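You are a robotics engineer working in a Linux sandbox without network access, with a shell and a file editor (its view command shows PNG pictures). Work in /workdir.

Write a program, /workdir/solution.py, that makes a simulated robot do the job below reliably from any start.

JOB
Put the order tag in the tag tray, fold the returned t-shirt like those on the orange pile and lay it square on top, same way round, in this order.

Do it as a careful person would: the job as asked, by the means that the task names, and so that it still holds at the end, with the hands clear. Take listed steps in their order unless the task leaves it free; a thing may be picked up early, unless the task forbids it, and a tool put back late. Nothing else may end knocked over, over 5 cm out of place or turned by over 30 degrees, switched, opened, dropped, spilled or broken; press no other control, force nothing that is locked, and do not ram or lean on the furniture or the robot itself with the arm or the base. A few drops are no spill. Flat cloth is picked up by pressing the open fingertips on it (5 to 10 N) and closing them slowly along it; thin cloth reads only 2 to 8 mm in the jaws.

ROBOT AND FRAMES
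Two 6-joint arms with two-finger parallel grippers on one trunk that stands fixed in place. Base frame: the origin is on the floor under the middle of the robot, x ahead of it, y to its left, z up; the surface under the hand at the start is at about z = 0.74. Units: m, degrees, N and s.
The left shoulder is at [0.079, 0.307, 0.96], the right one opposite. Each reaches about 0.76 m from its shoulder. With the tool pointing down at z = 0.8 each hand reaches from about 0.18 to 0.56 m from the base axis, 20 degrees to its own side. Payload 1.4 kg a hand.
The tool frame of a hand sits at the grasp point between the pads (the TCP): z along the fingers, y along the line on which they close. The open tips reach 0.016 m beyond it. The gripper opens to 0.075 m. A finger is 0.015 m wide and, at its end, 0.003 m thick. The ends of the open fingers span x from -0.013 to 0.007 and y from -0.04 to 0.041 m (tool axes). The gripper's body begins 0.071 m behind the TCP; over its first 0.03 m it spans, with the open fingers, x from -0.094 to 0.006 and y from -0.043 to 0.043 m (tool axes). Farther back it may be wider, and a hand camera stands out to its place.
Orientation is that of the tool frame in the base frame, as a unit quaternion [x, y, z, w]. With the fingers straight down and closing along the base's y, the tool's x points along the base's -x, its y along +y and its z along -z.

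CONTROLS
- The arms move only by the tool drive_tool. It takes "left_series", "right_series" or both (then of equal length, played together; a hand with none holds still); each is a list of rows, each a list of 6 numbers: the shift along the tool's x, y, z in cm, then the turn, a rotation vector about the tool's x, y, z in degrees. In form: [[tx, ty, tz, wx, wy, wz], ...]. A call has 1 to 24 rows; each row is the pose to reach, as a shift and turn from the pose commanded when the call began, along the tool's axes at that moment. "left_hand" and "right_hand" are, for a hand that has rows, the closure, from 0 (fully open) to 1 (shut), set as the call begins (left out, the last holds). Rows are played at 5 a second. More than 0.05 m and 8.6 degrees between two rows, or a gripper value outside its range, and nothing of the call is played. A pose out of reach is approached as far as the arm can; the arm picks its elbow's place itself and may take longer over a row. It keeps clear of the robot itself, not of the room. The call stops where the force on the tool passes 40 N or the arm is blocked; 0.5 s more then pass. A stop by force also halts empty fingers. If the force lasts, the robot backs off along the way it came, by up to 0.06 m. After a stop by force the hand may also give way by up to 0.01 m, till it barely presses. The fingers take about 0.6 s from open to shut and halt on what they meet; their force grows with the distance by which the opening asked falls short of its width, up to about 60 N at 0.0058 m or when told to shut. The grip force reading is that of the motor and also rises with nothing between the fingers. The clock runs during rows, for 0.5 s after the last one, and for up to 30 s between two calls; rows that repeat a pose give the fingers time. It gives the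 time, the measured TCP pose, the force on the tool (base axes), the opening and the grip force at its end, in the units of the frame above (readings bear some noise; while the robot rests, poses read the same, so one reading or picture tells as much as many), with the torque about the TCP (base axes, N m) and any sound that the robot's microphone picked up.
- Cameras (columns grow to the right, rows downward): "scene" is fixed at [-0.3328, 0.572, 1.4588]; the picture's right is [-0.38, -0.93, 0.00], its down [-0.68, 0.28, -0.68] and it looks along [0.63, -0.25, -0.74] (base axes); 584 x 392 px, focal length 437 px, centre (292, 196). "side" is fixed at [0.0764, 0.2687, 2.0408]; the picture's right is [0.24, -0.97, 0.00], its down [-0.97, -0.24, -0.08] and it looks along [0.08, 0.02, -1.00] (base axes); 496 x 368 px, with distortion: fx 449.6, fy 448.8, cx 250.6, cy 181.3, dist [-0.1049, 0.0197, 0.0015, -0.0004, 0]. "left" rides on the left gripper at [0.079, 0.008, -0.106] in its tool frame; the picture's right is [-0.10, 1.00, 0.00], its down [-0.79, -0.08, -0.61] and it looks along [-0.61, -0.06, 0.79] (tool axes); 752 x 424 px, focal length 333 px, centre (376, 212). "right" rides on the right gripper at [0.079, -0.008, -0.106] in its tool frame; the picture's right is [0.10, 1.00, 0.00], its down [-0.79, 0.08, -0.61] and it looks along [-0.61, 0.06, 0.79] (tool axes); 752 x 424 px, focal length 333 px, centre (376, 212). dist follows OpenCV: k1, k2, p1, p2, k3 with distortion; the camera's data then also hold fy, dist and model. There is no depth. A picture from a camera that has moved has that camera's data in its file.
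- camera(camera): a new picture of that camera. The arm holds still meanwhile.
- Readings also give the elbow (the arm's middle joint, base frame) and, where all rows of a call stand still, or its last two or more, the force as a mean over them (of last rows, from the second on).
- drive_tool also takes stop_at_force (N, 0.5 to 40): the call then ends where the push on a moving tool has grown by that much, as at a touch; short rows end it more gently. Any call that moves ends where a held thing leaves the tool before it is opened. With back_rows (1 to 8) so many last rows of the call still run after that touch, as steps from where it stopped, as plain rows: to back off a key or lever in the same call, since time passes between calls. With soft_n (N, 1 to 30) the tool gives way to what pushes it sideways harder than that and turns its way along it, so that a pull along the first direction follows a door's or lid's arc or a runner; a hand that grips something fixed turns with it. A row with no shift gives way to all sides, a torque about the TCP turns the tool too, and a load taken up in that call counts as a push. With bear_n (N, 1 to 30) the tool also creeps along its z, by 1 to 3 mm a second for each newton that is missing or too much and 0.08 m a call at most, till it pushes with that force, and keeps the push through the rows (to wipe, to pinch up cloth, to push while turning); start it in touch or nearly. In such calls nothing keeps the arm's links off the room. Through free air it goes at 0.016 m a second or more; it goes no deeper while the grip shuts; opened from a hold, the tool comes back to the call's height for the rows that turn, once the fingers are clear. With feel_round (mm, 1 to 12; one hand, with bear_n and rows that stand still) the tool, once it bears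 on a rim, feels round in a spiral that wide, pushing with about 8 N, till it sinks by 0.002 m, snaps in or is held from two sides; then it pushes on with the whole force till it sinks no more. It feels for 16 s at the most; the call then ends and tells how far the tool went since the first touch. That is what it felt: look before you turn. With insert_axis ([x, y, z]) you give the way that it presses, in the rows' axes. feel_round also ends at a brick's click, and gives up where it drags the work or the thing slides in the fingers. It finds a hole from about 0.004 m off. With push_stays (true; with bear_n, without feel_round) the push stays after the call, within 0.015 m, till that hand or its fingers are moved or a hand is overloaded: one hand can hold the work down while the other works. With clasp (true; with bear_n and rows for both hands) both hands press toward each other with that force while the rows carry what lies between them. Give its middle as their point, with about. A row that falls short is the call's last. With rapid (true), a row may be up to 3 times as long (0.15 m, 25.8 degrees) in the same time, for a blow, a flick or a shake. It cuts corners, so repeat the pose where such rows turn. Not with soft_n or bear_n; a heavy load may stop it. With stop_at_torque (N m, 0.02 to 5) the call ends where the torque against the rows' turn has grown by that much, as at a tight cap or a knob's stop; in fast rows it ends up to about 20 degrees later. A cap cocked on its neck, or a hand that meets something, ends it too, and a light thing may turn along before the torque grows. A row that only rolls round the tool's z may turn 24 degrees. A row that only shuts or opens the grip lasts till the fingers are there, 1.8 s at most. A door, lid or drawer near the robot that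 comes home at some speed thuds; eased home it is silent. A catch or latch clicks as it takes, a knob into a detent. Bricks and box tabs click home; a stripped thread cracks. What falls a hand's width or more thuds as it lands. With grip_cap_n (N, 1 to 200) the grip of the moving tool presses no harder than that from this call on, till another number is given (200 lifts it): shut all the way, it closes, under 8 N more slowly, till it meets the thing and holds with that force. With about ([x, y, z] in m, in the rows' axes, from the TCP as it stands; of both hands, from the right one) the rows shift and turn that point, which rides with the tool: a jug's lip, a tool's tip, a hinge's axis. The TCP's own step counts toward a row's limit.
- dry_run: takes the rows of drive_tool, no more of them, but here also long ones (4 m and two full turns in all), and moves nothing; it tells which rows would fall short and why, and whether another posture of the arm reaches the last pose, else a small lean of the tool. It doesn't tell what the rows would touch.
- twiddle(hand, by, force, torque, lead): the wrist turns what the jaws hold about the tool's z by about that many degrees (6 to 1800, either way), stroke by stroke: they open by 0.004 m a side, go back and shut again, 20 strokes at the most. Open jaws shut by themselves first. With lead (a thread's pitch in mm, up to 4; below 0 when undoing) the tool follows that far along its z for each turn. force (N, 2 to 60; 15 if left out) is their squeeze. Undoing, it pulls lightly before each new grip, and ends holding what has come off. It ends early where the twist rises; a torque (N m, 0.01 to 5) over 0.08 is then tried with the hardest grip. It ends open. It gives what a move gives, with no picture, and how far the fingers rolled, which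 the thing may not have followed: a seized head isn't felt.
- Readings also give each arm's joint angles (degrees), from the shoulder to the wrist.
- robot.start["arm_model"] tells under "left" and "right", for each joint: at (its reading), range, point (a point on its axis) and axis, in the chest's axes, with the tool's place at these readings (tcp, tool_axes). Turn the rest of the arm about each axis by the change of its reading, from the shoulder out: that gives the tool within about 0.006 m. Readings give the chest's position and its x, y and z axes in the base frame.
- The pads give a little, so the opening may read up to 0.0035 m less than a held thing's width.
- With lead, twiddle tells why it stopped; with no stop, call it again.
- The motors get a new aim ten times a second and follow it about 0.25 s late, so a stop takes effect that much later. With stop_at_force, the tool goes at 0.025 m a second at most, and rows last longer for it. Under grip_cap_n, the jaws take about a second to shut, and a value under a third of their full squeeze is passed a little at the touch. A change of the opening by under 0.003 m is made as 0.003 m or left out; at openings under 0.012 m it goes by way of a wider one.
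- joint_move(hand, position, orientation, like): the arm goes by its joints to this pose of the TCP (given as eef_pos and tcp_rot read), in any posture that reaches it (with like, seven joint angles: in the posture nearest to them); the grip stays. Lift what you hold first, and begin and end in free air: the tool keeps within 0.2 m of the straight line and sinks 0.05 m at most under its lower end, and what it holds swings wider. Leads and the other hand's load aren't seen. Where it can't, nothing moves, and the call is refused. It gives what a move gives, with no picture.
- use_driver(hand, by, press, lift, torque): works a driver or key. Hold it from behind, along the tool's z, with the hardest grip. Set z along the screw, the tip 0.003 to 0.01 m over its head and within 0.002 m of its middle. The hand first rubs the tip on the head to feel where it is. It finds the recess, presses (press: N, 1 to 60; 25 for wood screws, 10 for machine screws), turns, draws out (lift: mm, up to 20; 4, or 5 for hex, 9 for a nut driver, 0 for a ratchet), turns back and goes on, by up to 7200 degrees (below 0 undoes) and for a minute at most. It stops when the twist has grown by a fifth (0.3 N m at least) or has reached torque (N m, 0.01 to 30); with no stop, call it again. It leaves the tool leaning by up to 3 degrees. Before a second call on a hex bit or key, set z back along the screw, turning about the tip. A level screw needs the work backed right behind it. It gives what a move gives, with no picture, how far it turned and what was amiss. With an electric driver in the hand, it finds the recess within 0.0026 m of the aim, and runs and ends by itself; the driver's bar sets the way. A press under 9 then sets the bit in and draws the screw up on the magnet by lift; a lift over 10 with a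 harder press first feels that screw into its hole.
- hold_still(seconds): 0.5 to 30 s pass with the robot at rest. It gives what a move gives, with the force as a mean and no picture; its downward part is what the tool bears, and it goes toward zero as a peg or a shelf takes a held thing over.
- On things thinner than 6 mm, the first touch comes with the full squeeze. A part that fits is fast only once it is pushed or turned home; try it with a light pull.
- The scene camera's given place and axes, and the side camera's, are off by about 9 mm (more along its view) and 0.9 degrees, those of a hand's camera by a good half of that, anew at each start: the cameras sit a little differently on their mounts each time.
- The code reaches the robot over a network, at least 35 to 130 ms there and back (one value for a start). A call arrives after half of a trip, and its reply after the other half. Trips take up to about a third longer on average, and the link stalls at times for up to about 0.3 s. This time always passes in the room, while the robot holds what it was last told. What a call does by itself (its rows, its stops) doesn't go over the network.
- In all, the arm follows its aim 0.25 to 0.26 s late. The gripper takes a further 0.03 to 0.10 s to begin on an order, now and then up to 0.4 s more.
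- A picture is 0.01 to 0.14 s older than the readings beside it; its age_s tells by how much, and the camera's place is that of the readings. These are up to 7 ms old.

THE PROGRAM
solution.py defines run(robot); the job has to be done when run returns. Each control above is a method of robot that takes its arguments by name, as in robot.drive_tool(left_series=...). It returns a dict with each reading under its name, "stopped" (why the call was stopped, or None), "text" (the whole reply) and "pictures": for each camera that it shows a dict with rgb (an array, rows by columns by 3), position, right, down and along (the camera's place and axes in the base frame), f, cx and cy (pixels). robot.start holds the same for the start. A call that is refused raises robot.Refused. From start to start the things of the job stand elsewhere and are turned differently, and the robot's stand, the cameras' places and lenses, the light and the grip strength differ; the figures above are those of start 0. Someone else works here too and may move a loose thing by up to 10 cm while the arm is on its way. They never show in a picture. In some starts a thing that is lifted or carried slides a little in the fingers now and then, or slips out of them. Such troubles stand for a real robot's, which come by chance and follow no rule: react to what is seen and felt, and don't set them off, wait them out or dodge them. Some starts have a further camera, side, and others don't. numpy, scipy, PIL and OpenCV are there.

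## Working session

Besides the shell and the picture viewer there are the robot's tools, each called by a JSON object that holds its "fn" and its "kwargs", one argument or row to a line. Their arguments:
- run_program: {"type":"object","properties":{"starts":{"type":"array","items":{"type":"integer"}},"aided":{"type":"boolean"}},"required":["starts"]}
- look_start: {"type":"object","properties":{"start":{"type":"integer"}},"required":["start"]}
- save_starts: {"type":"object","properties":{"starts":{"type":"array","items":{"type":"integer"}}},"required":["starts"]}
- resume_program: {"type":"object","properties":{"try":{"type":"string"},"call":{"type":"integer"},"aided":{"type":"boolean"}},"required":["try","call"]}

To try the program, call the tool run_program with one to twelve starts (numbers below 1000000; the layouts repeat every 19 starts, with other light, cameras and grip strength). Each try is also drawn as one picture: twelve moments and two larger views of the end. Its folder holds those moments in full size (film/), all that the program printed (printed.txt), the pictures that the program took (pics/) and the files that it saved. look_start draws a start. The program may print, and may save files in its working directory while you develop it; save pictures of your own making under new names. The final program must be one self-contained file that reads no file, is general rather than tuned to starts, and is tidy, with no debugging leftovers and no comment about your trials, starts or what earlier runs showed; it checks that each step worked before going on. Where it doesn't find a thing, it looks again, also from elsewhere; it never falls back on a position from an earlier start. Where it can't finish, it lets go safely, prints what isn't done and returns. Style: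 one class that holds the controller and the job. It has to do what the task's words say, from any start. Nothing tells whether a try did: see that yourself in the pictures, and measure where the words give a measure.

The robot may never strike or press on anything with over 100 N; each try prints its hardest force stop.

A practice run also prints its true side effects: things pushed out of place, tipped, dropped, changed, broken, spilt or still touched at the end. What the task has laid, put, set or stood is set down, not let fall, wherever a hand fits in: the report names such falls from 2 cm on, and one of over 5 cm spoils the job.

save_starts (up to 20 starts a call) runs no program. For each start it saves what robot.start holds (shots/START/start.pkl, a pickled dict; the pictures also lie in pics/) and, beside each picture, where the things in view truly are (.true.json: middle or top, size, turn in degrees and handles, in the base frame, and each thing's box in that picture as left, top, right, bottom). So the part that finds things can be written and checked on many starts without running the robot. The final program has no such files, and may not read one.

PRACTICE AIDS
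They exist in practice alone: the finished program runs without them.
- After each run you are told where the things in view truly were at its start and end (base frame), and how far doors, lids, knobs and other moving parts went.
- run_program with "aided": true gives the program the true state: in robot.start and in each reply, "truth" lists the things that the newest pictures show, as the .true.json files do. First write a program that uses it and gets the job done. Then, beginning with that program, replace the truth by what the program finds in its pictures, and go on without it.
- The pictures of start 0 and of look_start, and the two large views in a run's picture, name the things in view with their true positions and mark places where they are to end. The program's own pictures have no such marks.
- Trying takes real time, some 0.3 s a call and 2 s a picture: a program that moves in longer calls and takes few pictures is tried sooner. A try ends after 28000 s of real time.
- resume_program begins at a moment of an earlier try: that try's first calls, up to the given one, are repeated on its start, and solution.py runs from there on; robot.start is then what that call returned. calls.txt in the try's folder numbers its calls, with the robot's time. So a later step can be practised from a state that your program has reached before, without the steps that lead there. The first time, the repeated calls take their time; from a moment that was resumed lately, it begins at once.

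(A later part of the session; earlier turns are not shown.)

View /workdir/tmp/sheet0.png

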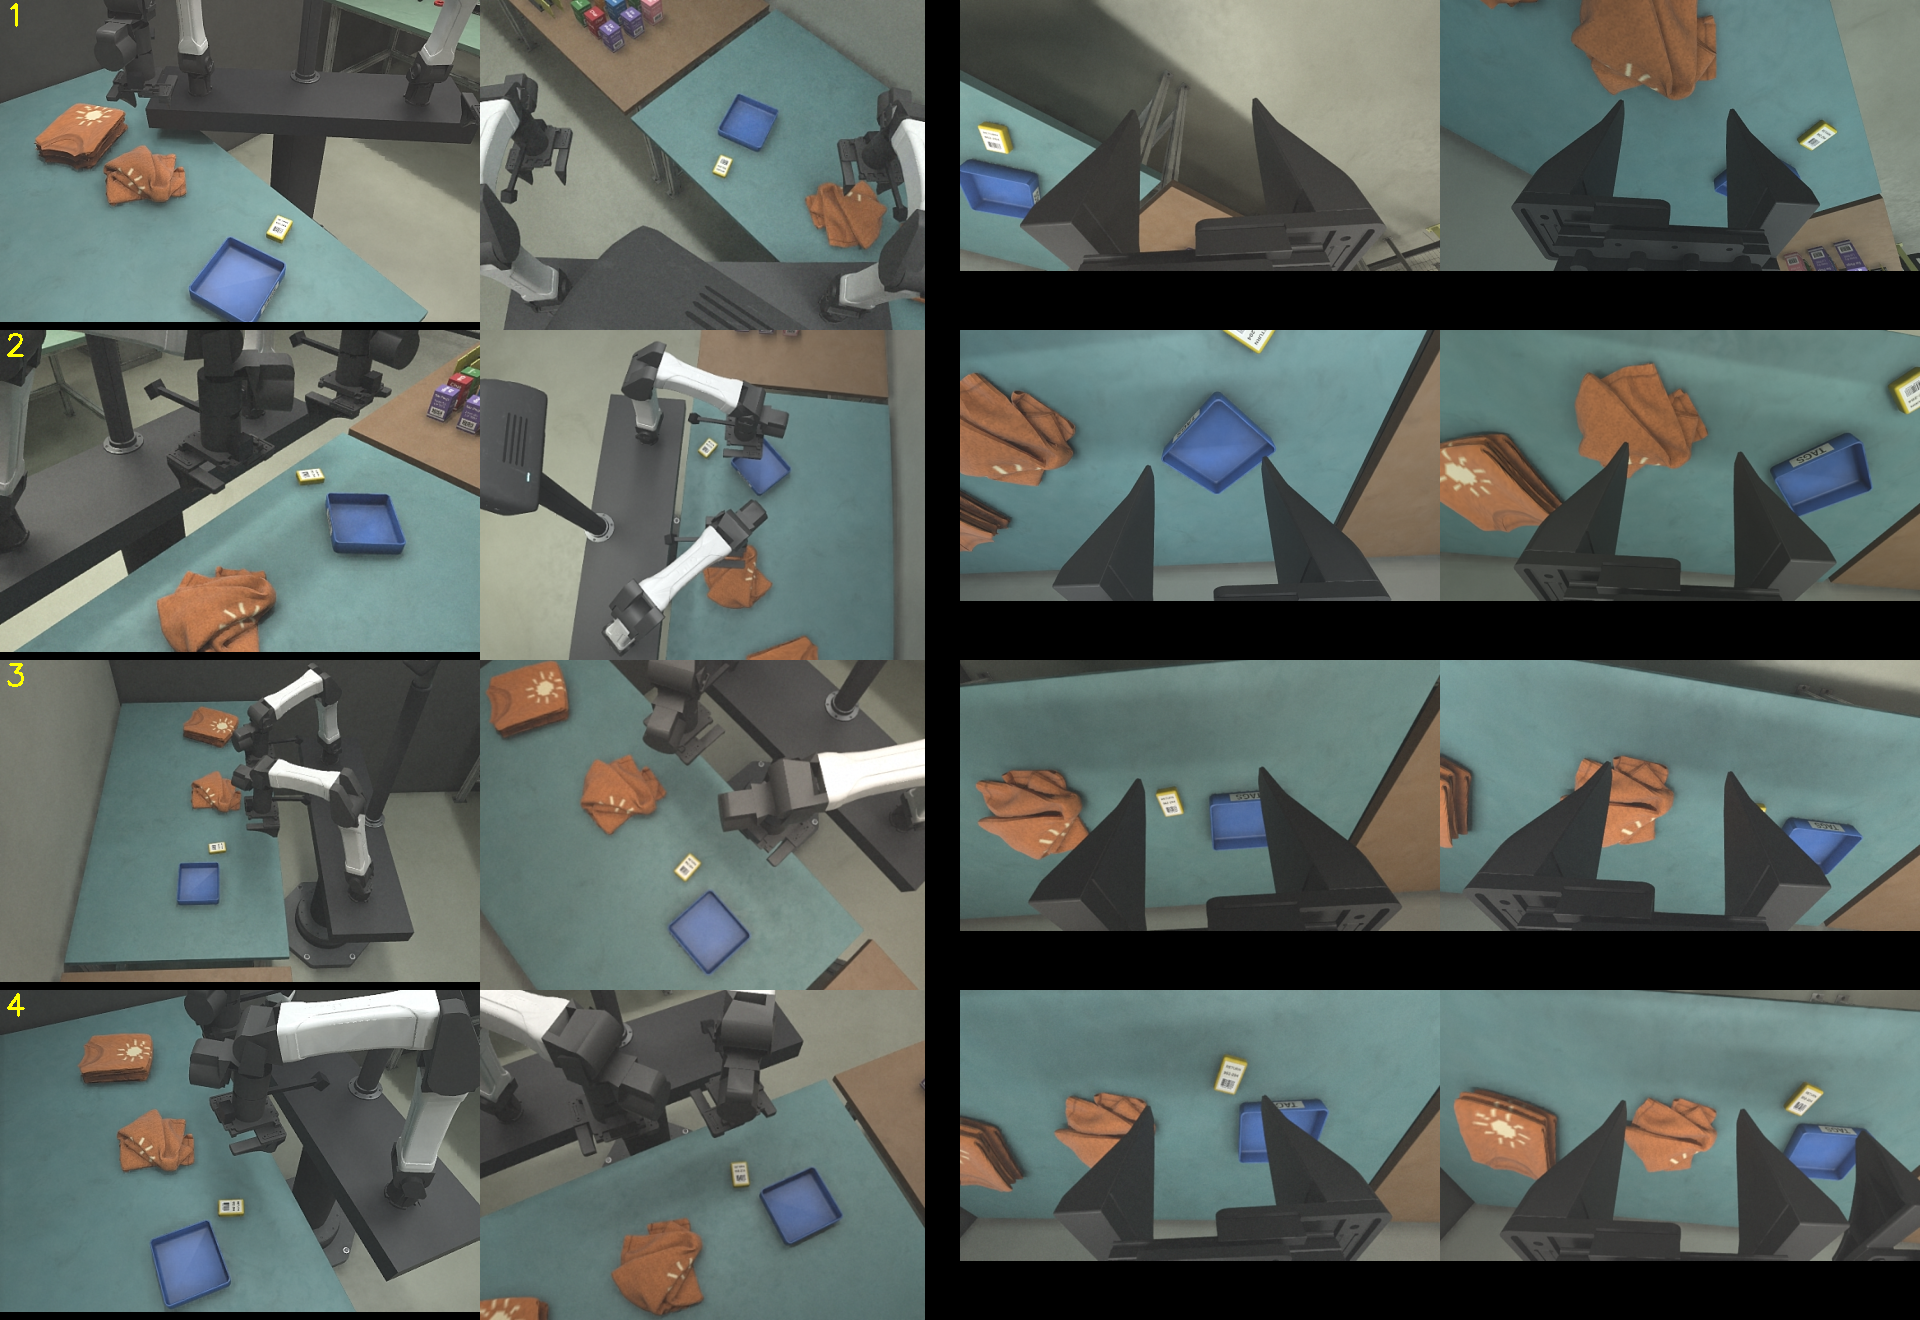

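View /workdir/tmp/sheet1.png

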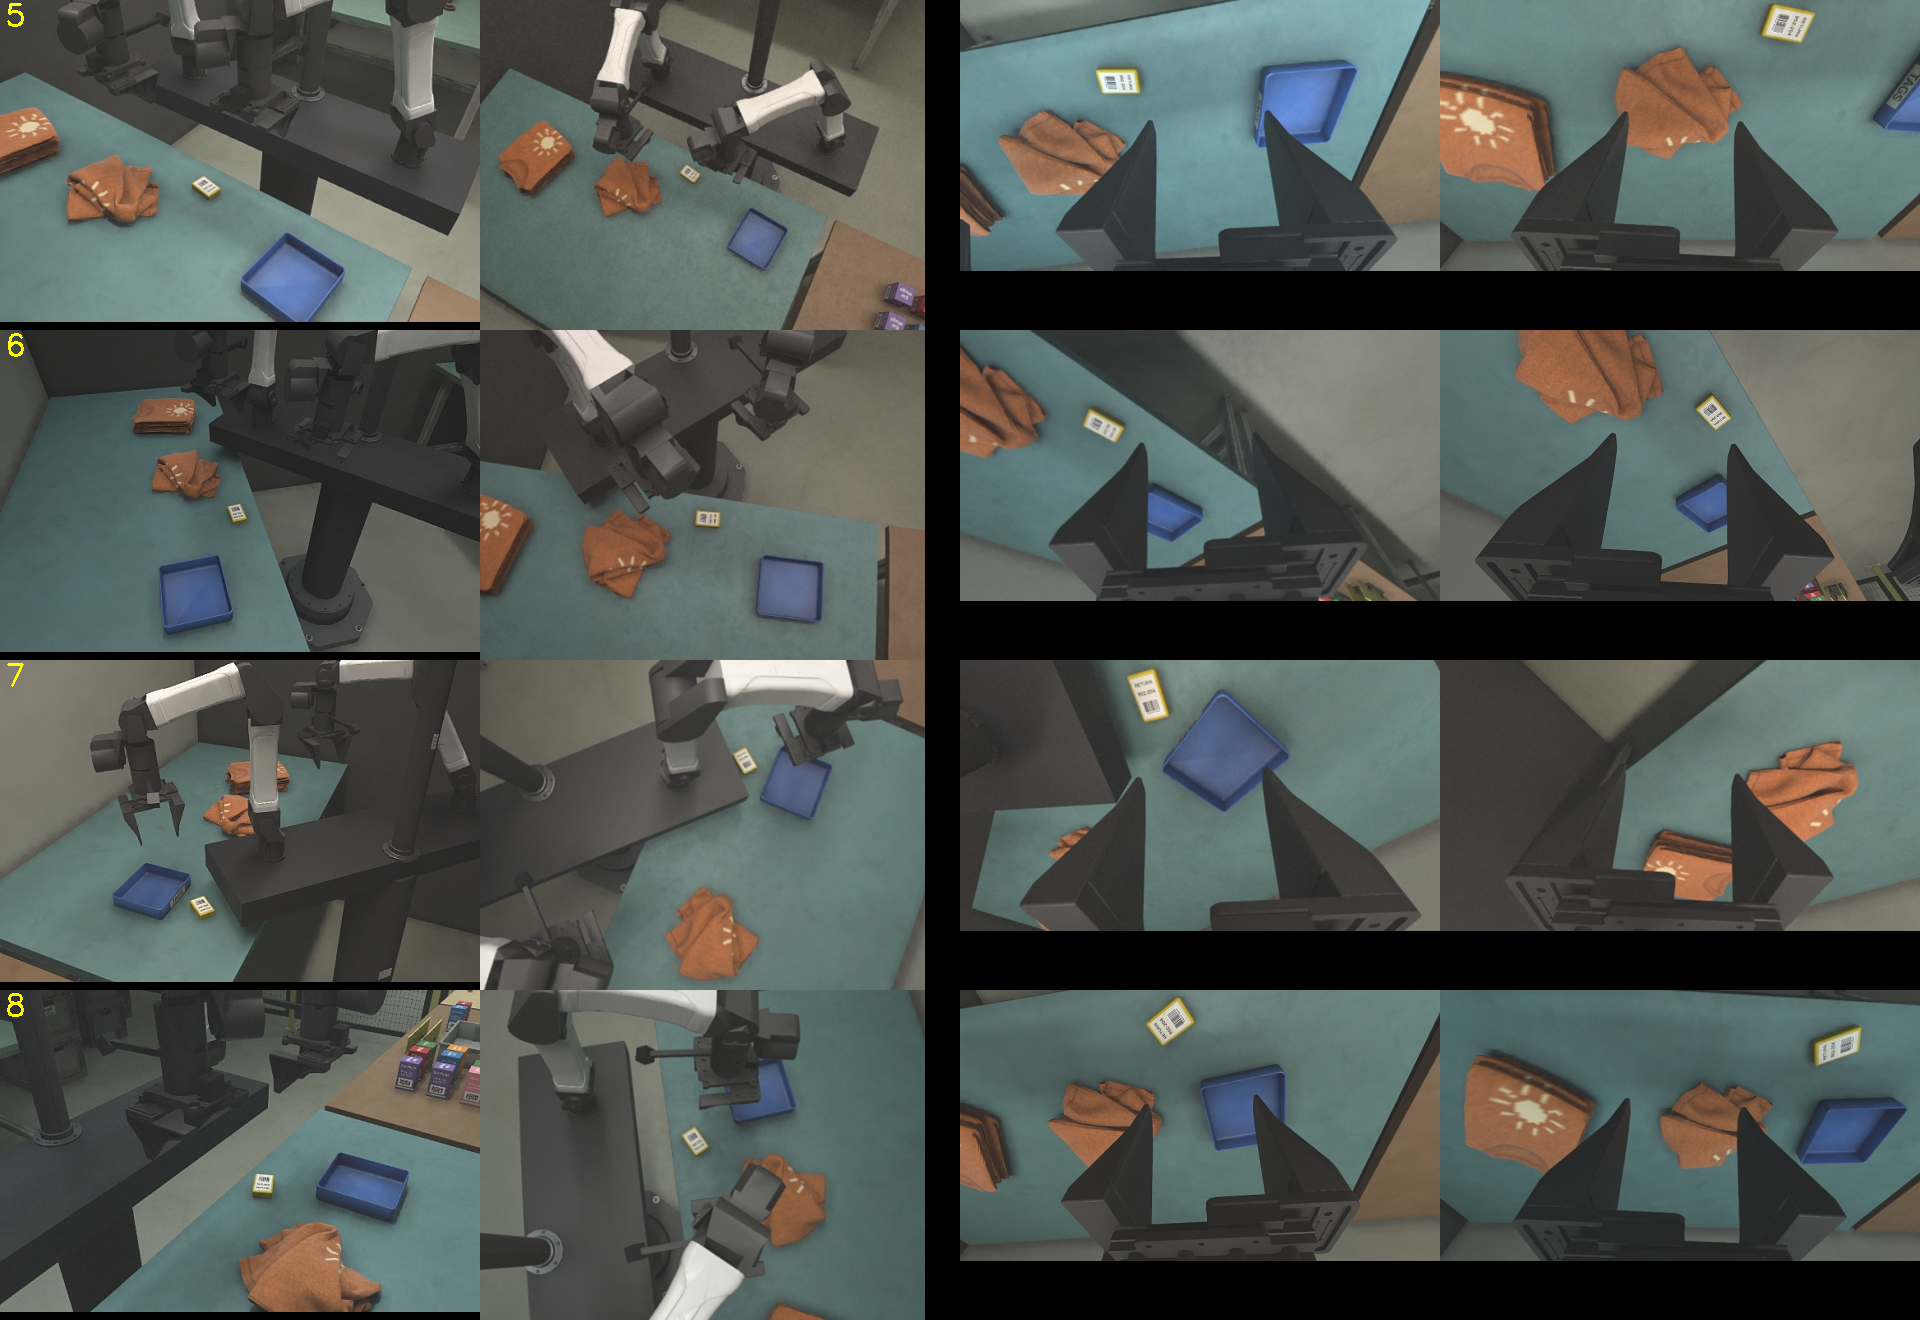

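View /workdir/tmp/sheet2.png

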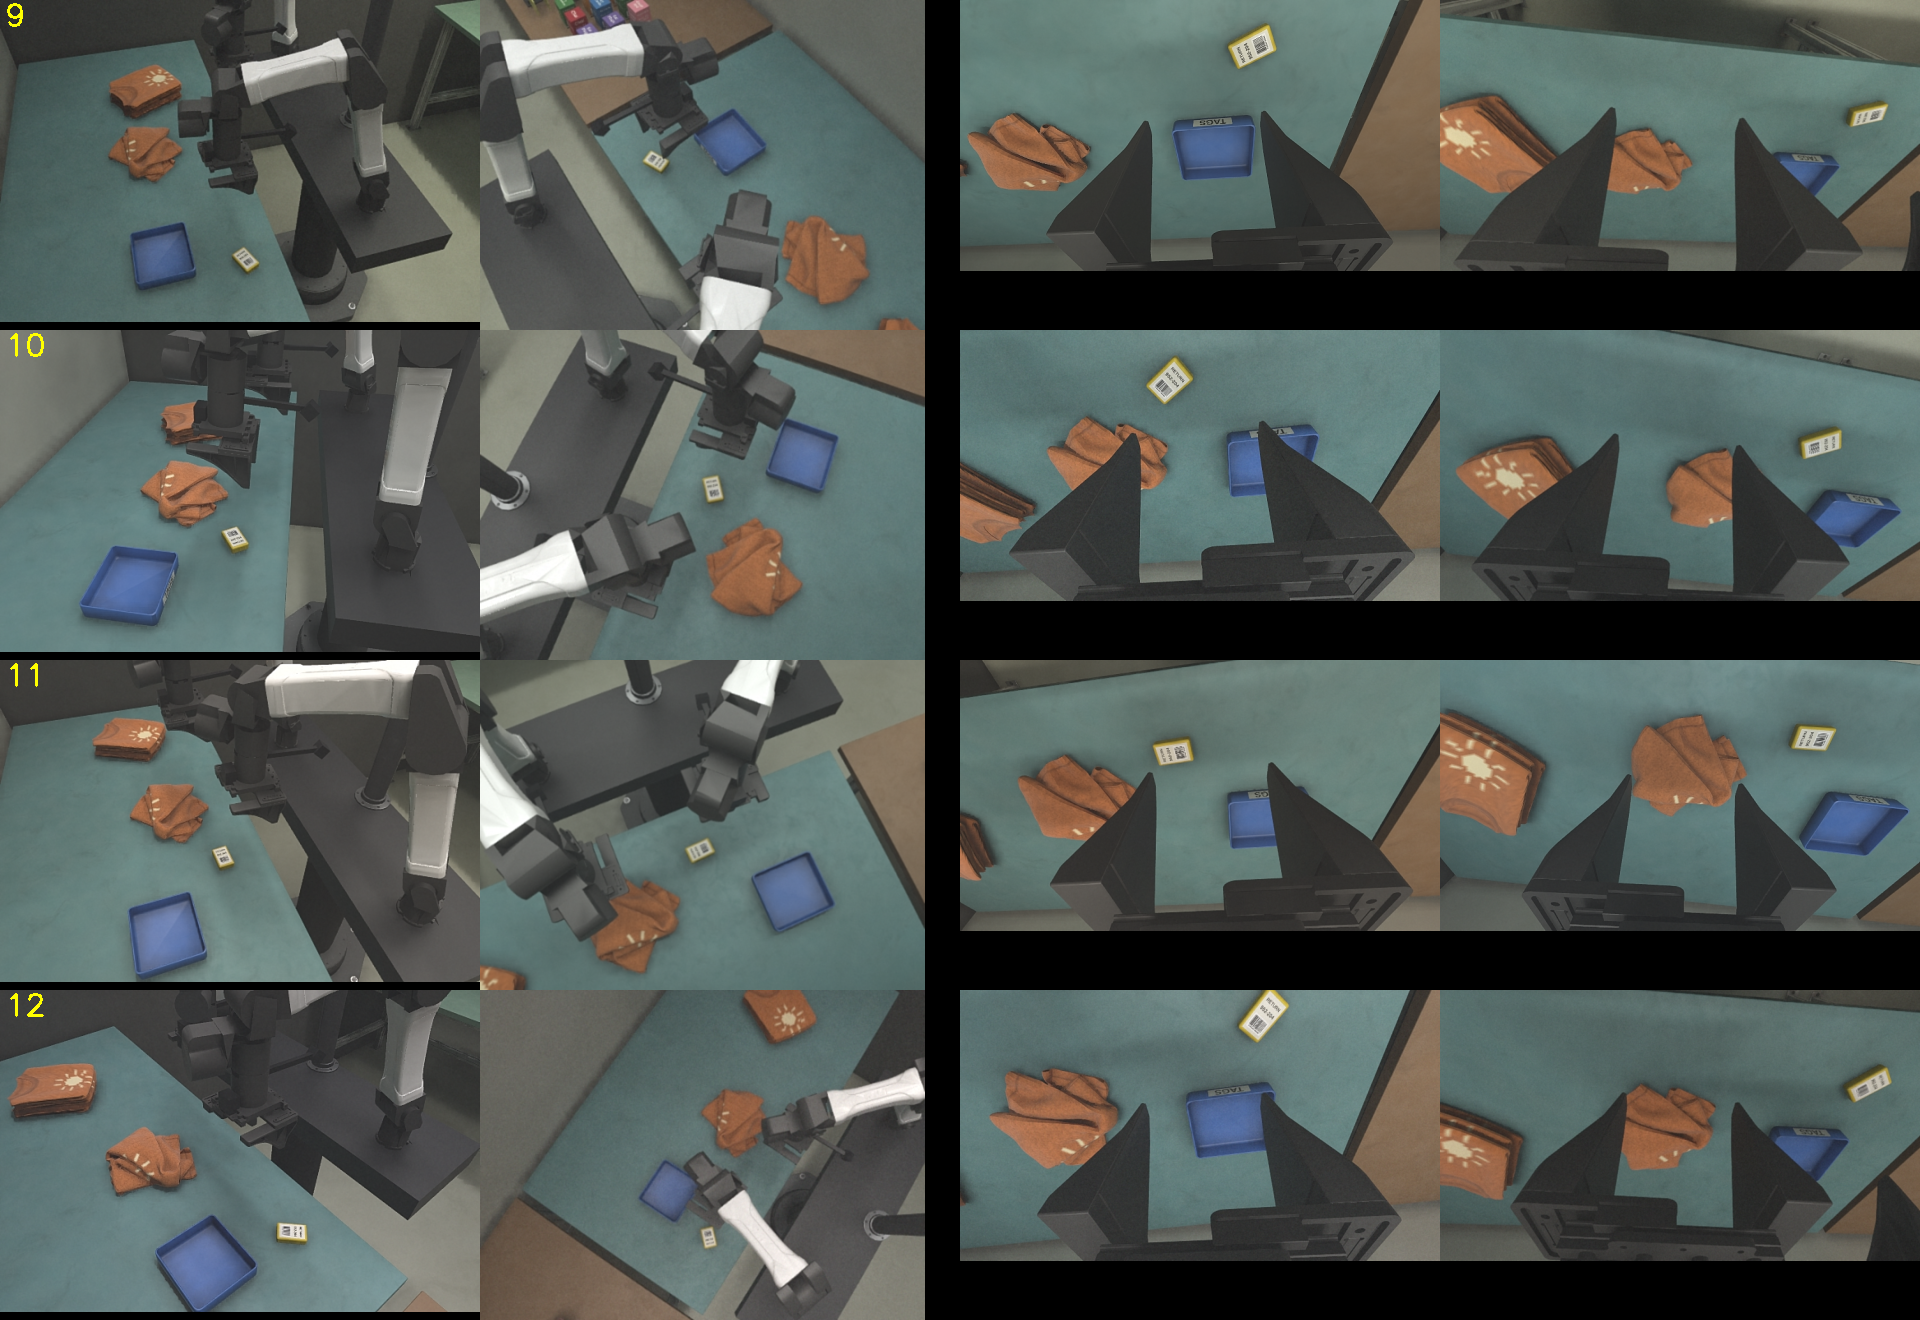

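```bash
cd /workdir; cat > tmp/ortho.py <<'E'
import pickle, json, glob, numpy as np, cv2
def proj(c,P):
    d=P-np.array(c['position']); x=d@np.array(c['right']); y=d@np.array(c['down']); z=d@np.array(c['along'])
    x=x/z;y=y/z
    if c.get('dist') is not None:
        k1,k2,p1,p2,k3=c['dist']; r2=x*x+y*y; k=1+k1*r2+k2*r2**2+k3*r2**3
        x,y=x*k+2*p1*x*y+p2*(r2+2*x*x), y*k+p1*(r2+2*y*y)+2*p2*x*y
    return c['f']*x+c['cx'], c.get('fy',c['f'])*y+c['cy'], z
def ortho(c,x0,x1,y0,y1,res,z=0.74):
    xs=np.arange(x1,x0,-res); ys=np.arange(y1,y0,-res)
    X,Y=np.meshgrid(xs,ys,indexing='ij'); P=np.stack([X,Y,np.full_like(X,z)],-1)
    u,v,w=proj(c,P); u[w<0]=-1
    return cv2.remap(c['rgb'],u.astype('f4'),v.astype('f4'),cv2.INTER_CUBIC)
if __name__=='__main__':
    t=[]
    for s in range(19):
        d=pickle.load(open(f'shots/{s}/start.pkl','rb'))['pictures']
        a=ortho(d['scene'],-0.3,1.1,-1.0,1.0,0.004); b=ortho(d['side'],-0.3,1.1,-1.0,1.0,0.004)
        o=np.where(b.sum(-1,keepdims=True)>0,b,a)[:,:,::-1].copy()
        cv2.putText(o,str(s),(5,25),0,1,(0,255,255),2)
        for y in(0.3,-0.3):
            cv2.circle(o,(int((1-y)/.004),int((1.1-.06)/.004)),int(.48/.004),(0,255,255),1)
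        t.append(o)
    t.append(0*o)
    cv2.imwrite('tmp/o.png',np.vstack([np.hstack(t[i:i+4]) for i in range(0,20,4)]))
E
python3 tmp/ortho.py; python3 -c "
import json,glob
for s in range(19):
  for t in json.load(open(f'/workdir/shots/{s}/pics/000_scene.true.json'))['things']:
    if t['name'].startswith('ret'):
      import numpy as np
      c=np.array(t['centre']); n=np.array(t['neck'])-c; a=np.arctan2(n[1],n[0]); R=np.array([[np.cos(a),np.sin(a)],[-np.sin(a),np.cos(a)]])
      print(s,round(np.degrees(a)),np.round((np.array(t['own_corners'])-c)[:,:2]@R.T,3).tolist())
"
```

```text
0 76 [[-0.054, 0.011], [0.007, 0.002], [-0.011, -0.07], [0.034, 0.118]]
1 -8 [[-0.054, 0.012], [0.007, 0.002], [-0.01, -0.069], [0.034, 0.118]]
2 16 [[-0.054, 0.012], [0.007, 0.002], [-0.012, -0.069], [0.035, 0.118]]
3 62 [[-0.055, 0.012], [0.007, 0.002], [-0.012, -0.07], [0.034, 0.118]]
4 52 [[-0.054, 0.011], [0.007, 0.001], [-0.012, -0.07], [0.034, 0.118]]
5 18 [[-0.054, 0.011], [0.007, 0.002], [-0.011, -0.069], [0.034, 0.118]]
6 1 [[-0.054, 0.013], [0.007, 0.003], [-0.012, -0.069], [0.036, 0.118]]
7 91 [[-0.054, 0.013], [0.007, 0.002], [-0.012, -0.069], [0.036, 0.118]]
8 45 [[-0.054, 0.013], [0.006, 0.002], [-0.012, -0.069], [0.036, 0.118]]
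9 17 [[-0.054, 0.012], [0.007, 0.002], [-0.012, -0.069], [0.035, 0.118]]
10 29 [[-0.054, 0.011], [0.007, 0.002], [-0.012, -0.069], [0.035, 0.118]]
11 17 [[-0.054, 0.011], [0.007, 0.002], [-0.012, -0.07], [0.035, 0.118]]
12 45 [[-0.054, 0.013], [0.007, 0.003], [-0.011, -0.069], [0.035, 0.118]]
13 29 [[-0.055, 0.011], [0.007, 0.002], [-0.011, -0.069], [0.035, 0.117]]
14 20 [[-0.054, 0.012], [0.006, 0.002], [-0.012, -0.069], [0.033, 0.119]]
15 59 [[-0.054, 0.012], [0.007, 0.002], [-0.012, -0.069], [0.035, 0.117]]
16 46 [[-0.053, 0.013], [0.007, 0.003], [-0.012, -0.069], [0.036, 0.117]]
17 49 [[-0.054, 0.014], [0.007, 0.003], [-0.013, -0.069], [0.037, 0.118]]
18 39 [[-0.054, 0.011], [0.007, 0.002], [-0.012, -0.069], [0.035, 0.118]]
```

View /workdir/tmp/o.png

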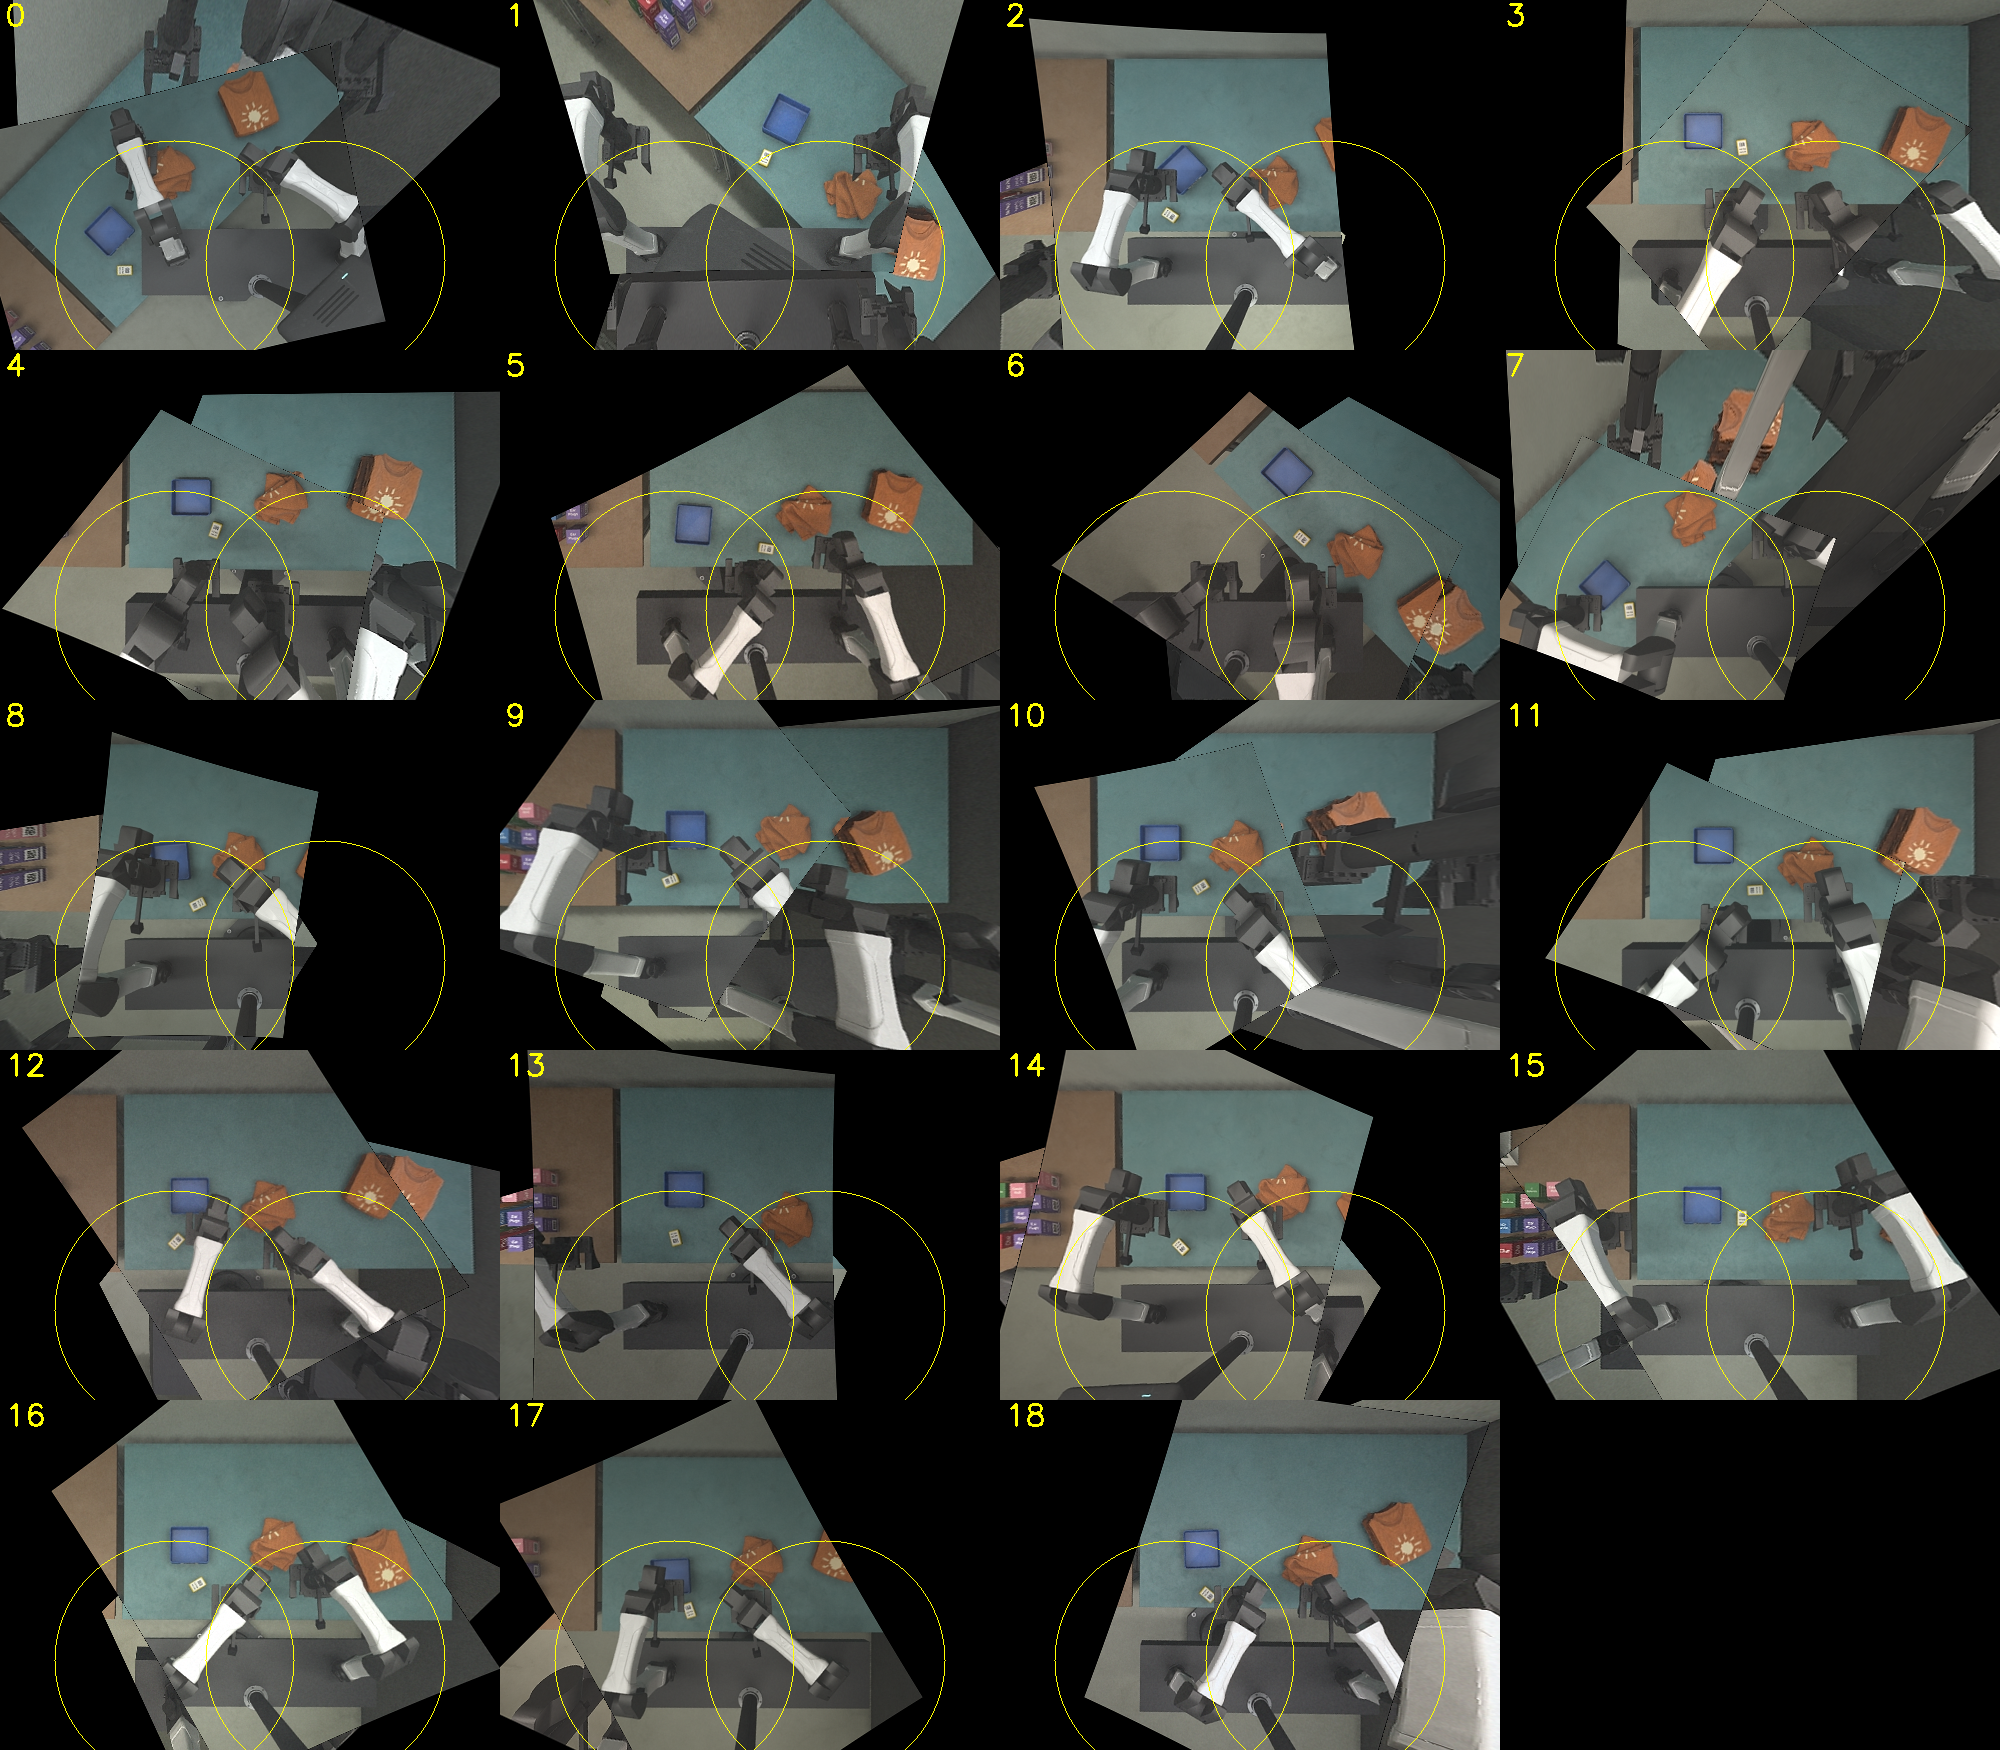

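```bash
cd /workdir; which gcc g++ cc clang tcc ffmpeg; python3 - <<'E'
import pkgutil
print(sorted(m.name for m in pkgutil.iter_modules() if 'site-packages' in str(getattr(m.module_finder,'path',''))))
import pickle,numpy as np
np.set_printoptions(precision=4,suppress=True)
from scipy.spatial.transform import Rotation as R
for s in (0,1,7,13):
  d=pickle.load(open(f'shots/{s}/start.pkl','rb'))
  print(d.keys())
  for h in('left','right'):
    m=d['arm_model'][h]
    P=np.array(m['point']);A=np.array(m['axis']);q=np.radians(m['at'])
    # to reference q0
    q0=np.radians([0,0,0,90,90,90,0])
    tcp=np.array(m['tcp']);T=np.array(m['tool_axes'])
    for i in range(7):
        r=R.from_rotvec(A[i]*(q0[i]-q[i])).as_matrix()
        P[i+1:]=(P[i+1:]-P[i])@r.T+P[i];A[i+1:]=A[i+1:]@r.T;tcp=r@(tcp-P[i])+P[i];T=T@r.T
    if s in(0,7):print(s,h);print(np.hstack([P,A]));print(tcp,T)
E
```

```text
['OpenGL', 'PIL', 'absl', 'etils', 'fsspec', 'glfw', 'importlib_resources', 'mujoco', 'numpy', 'scipy', 'typing_extensions', 'zipp']
dict_keys(['stopped', 'text', 'time_s', 'left_eef_pos', 'left_tcp_rot', 'left_wrist_force', 'left_wrist_torque', 'left_grip_width', 'left_finger_force', 'left_joint angles', 'left_elbow', 'right_eef_pos', 'right_tcp_rot', 'right_wrist_force', 'right_wrist_torque', 'right_grip_width', 'right_finger_force', 'right_joint angles', 'right_elbow', 'chest position', 'chest axes', 'pictures', 'arm_model'])
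0 left
[[ 0.06    0.3    -0.0409  0.      0.     -1.    ]
 [ 0.08    0.3     0.     -0.0001  1.      0.    ]
 [ 0.08    0.3     0.      0.      0.      0.    ]
 [ 0.08    0.3     0.264  -0.0001  1.     -0.    ]
 [ 0.325   0.2999  0.3241 -0.0001  1.     -0.    ]
 [ 0.3645  0.3     0.2501  1.      0.0001  0.0003]
 [ 0.325   0.3001  0.2148 -0.0002 -0.      1.    ]]
[0.281  0.3    0.0837] [[-1.     -0.0001 -0.0003]
 [-0.0001  1.      0.    ]
 [ 0.0002  0.     -1.    ]]
0 right
[[ 0.06   -0.3    -0.0409  0.      0.      1.    ]
 [ 0.08   -0.3    -0.      0.      1.      0.    ]
 [ 0.08   -0.3    -0.      0.      0.      0.    ]
 [ 0.08   -0.3     0.264   0.      1.      0.    ]
 [ 0.3249 -0.3     0.324   0.      1.      0.    ]
 [ 0.3645 -0.3     0.25   -1.      0.     -0.0001]
 [ 0.325  -0.3001  0.2147  0.0001  0.     -1.    ]]
[ 0.2809 -0.3     0.0838] [[-1.     -0.0001 -0.0001]
 [-0.0001  1.      0.    ]
 [ 0.0001  0.     -1.    ]]
dict_keys(['stopped', 'text', 'time_s', 'left_eef_pos', 'left_tcp_rot', 'left_wrist_force', 'left_wrist_torque', 'left_grip_width', 'left_finger_force', 'left_joint angles', 'left_elbow', 'right_eef_pos', 'right_tcp_rot', 'right_wrist_force', 'right_wrist_torque', 'right_grip_width', 'right_finger_force', 'right_joint angles', 'right_elbow', 'chest position', 'chest axes', 'pictures', 'arm_model'])
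dict_keys(['stopped', 'text', 'time_s', 'left_eef_pos', 'left_tcp_rot', 'left_wrist_force', 'left_wrist_torque', 'left_grip_width', 'left_finger_force', 'left_joint angles', 'left_elbow', 'right_eef_pos', 'right_tcp_rot', 'right_wrist_force', 'right_wrist_torque', 'right_grip_width', 'right_finger_force', 'right_joint angles', 'right_elbow', 'chest position', 'chest axes', 'pictures', 'arm_model'])
7 left
[[ 0.06    0.3    -0.0409  0.      0.     -1.    ]
 [ 0.08    0.3     0.      0.0001  1.      0.    ]
 [ 0.08    0.3     0.      0.      0.      0.    ]
 [ 0.08    0.3     0.264   0.0001  1.      0.    ]
 [ 0.325   0.3     0.324   0.0001  1.      0.    ]
 [ 0.3646  0.3     0.25    1.     -0.0001 -0.0001]
 [ 0.325   0.3     0.2147  0.0001 -0.      1.    ]]
[0.281  0.3    0.0837] [[-1.      0.      0.0001]
 [ 0.      1.      0.0001]
 [-0.0001  0.     -1.    ]]
7 right
[[ 0.06   -0.3    -0.0409  0.      0.      1.    ]
 [ 0.08   -0.3    -0.      0.0001  1.      0.    ]
 [ 0.08   -0.3    -0.      0.      0.      0.    ]
 [ 0.08   -0.3     0.264   0.0001  1.      0.    ]
 [ 0.325  -0.3     0.324   0.0001  1.     -0.    ]
 [ 0.3645 -0.3     0.25   -1.      0.0001  0.    ]
 [ 0.325  -0.3001  0.2147 -0.      0.     -1.    ]]
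[ 0.281  -0.3     0.0837] [[-1.      0.      0.    ]
 [ 0.      1.     -0.0001]
 [-0.      0.     -1.    ]]
dict_keys(['stopped', 'text', 'time_s', 'left_eef_pos', 'left_tcp_rot', 'left_wrist_force', 'left_wrist_torque', 'left_grip_width', 'left_finger_force', 'left_joint angles', 'left_elbow', 'right_eef_pos', 'right_tcp_rot', 'right_wrist_force', 'right_wrist_torque', 'right_grip_width', 'right_finger_force', 'right_joint angles', 'right_elbow', 'chest position', 'chest axes', 'pictures', 'arm_model'])which: no gcc in (/usr/local/sbin:/usr/local/bin:/usr/sbin:/usr/bin:/sbin:/bin)
which: no g++ in (/usr/local/sbin:/usr/local/bin:/usr/sbin:/usr/bin:/sbin:/bin)
which: no cc in (/usr/local/sbin:/usr/local/bin:/usr/sbin:/usr/bin:/sbin:/bin)
which: no clang in (/usr/local/sbin:/usr/local/bin:/usr/sbin:/usr/bin:/sbin:/bin)
which: no tcc in (/usr/local/sbin:/usr/local/bin:/usr/sbin:/usr/bin:/sbin:/bin)
which: no ffmpeg in (/usr/local/sbin:/usr/local/bin:/usr/sbin:/usr/bin:/sbin:/bin)
```

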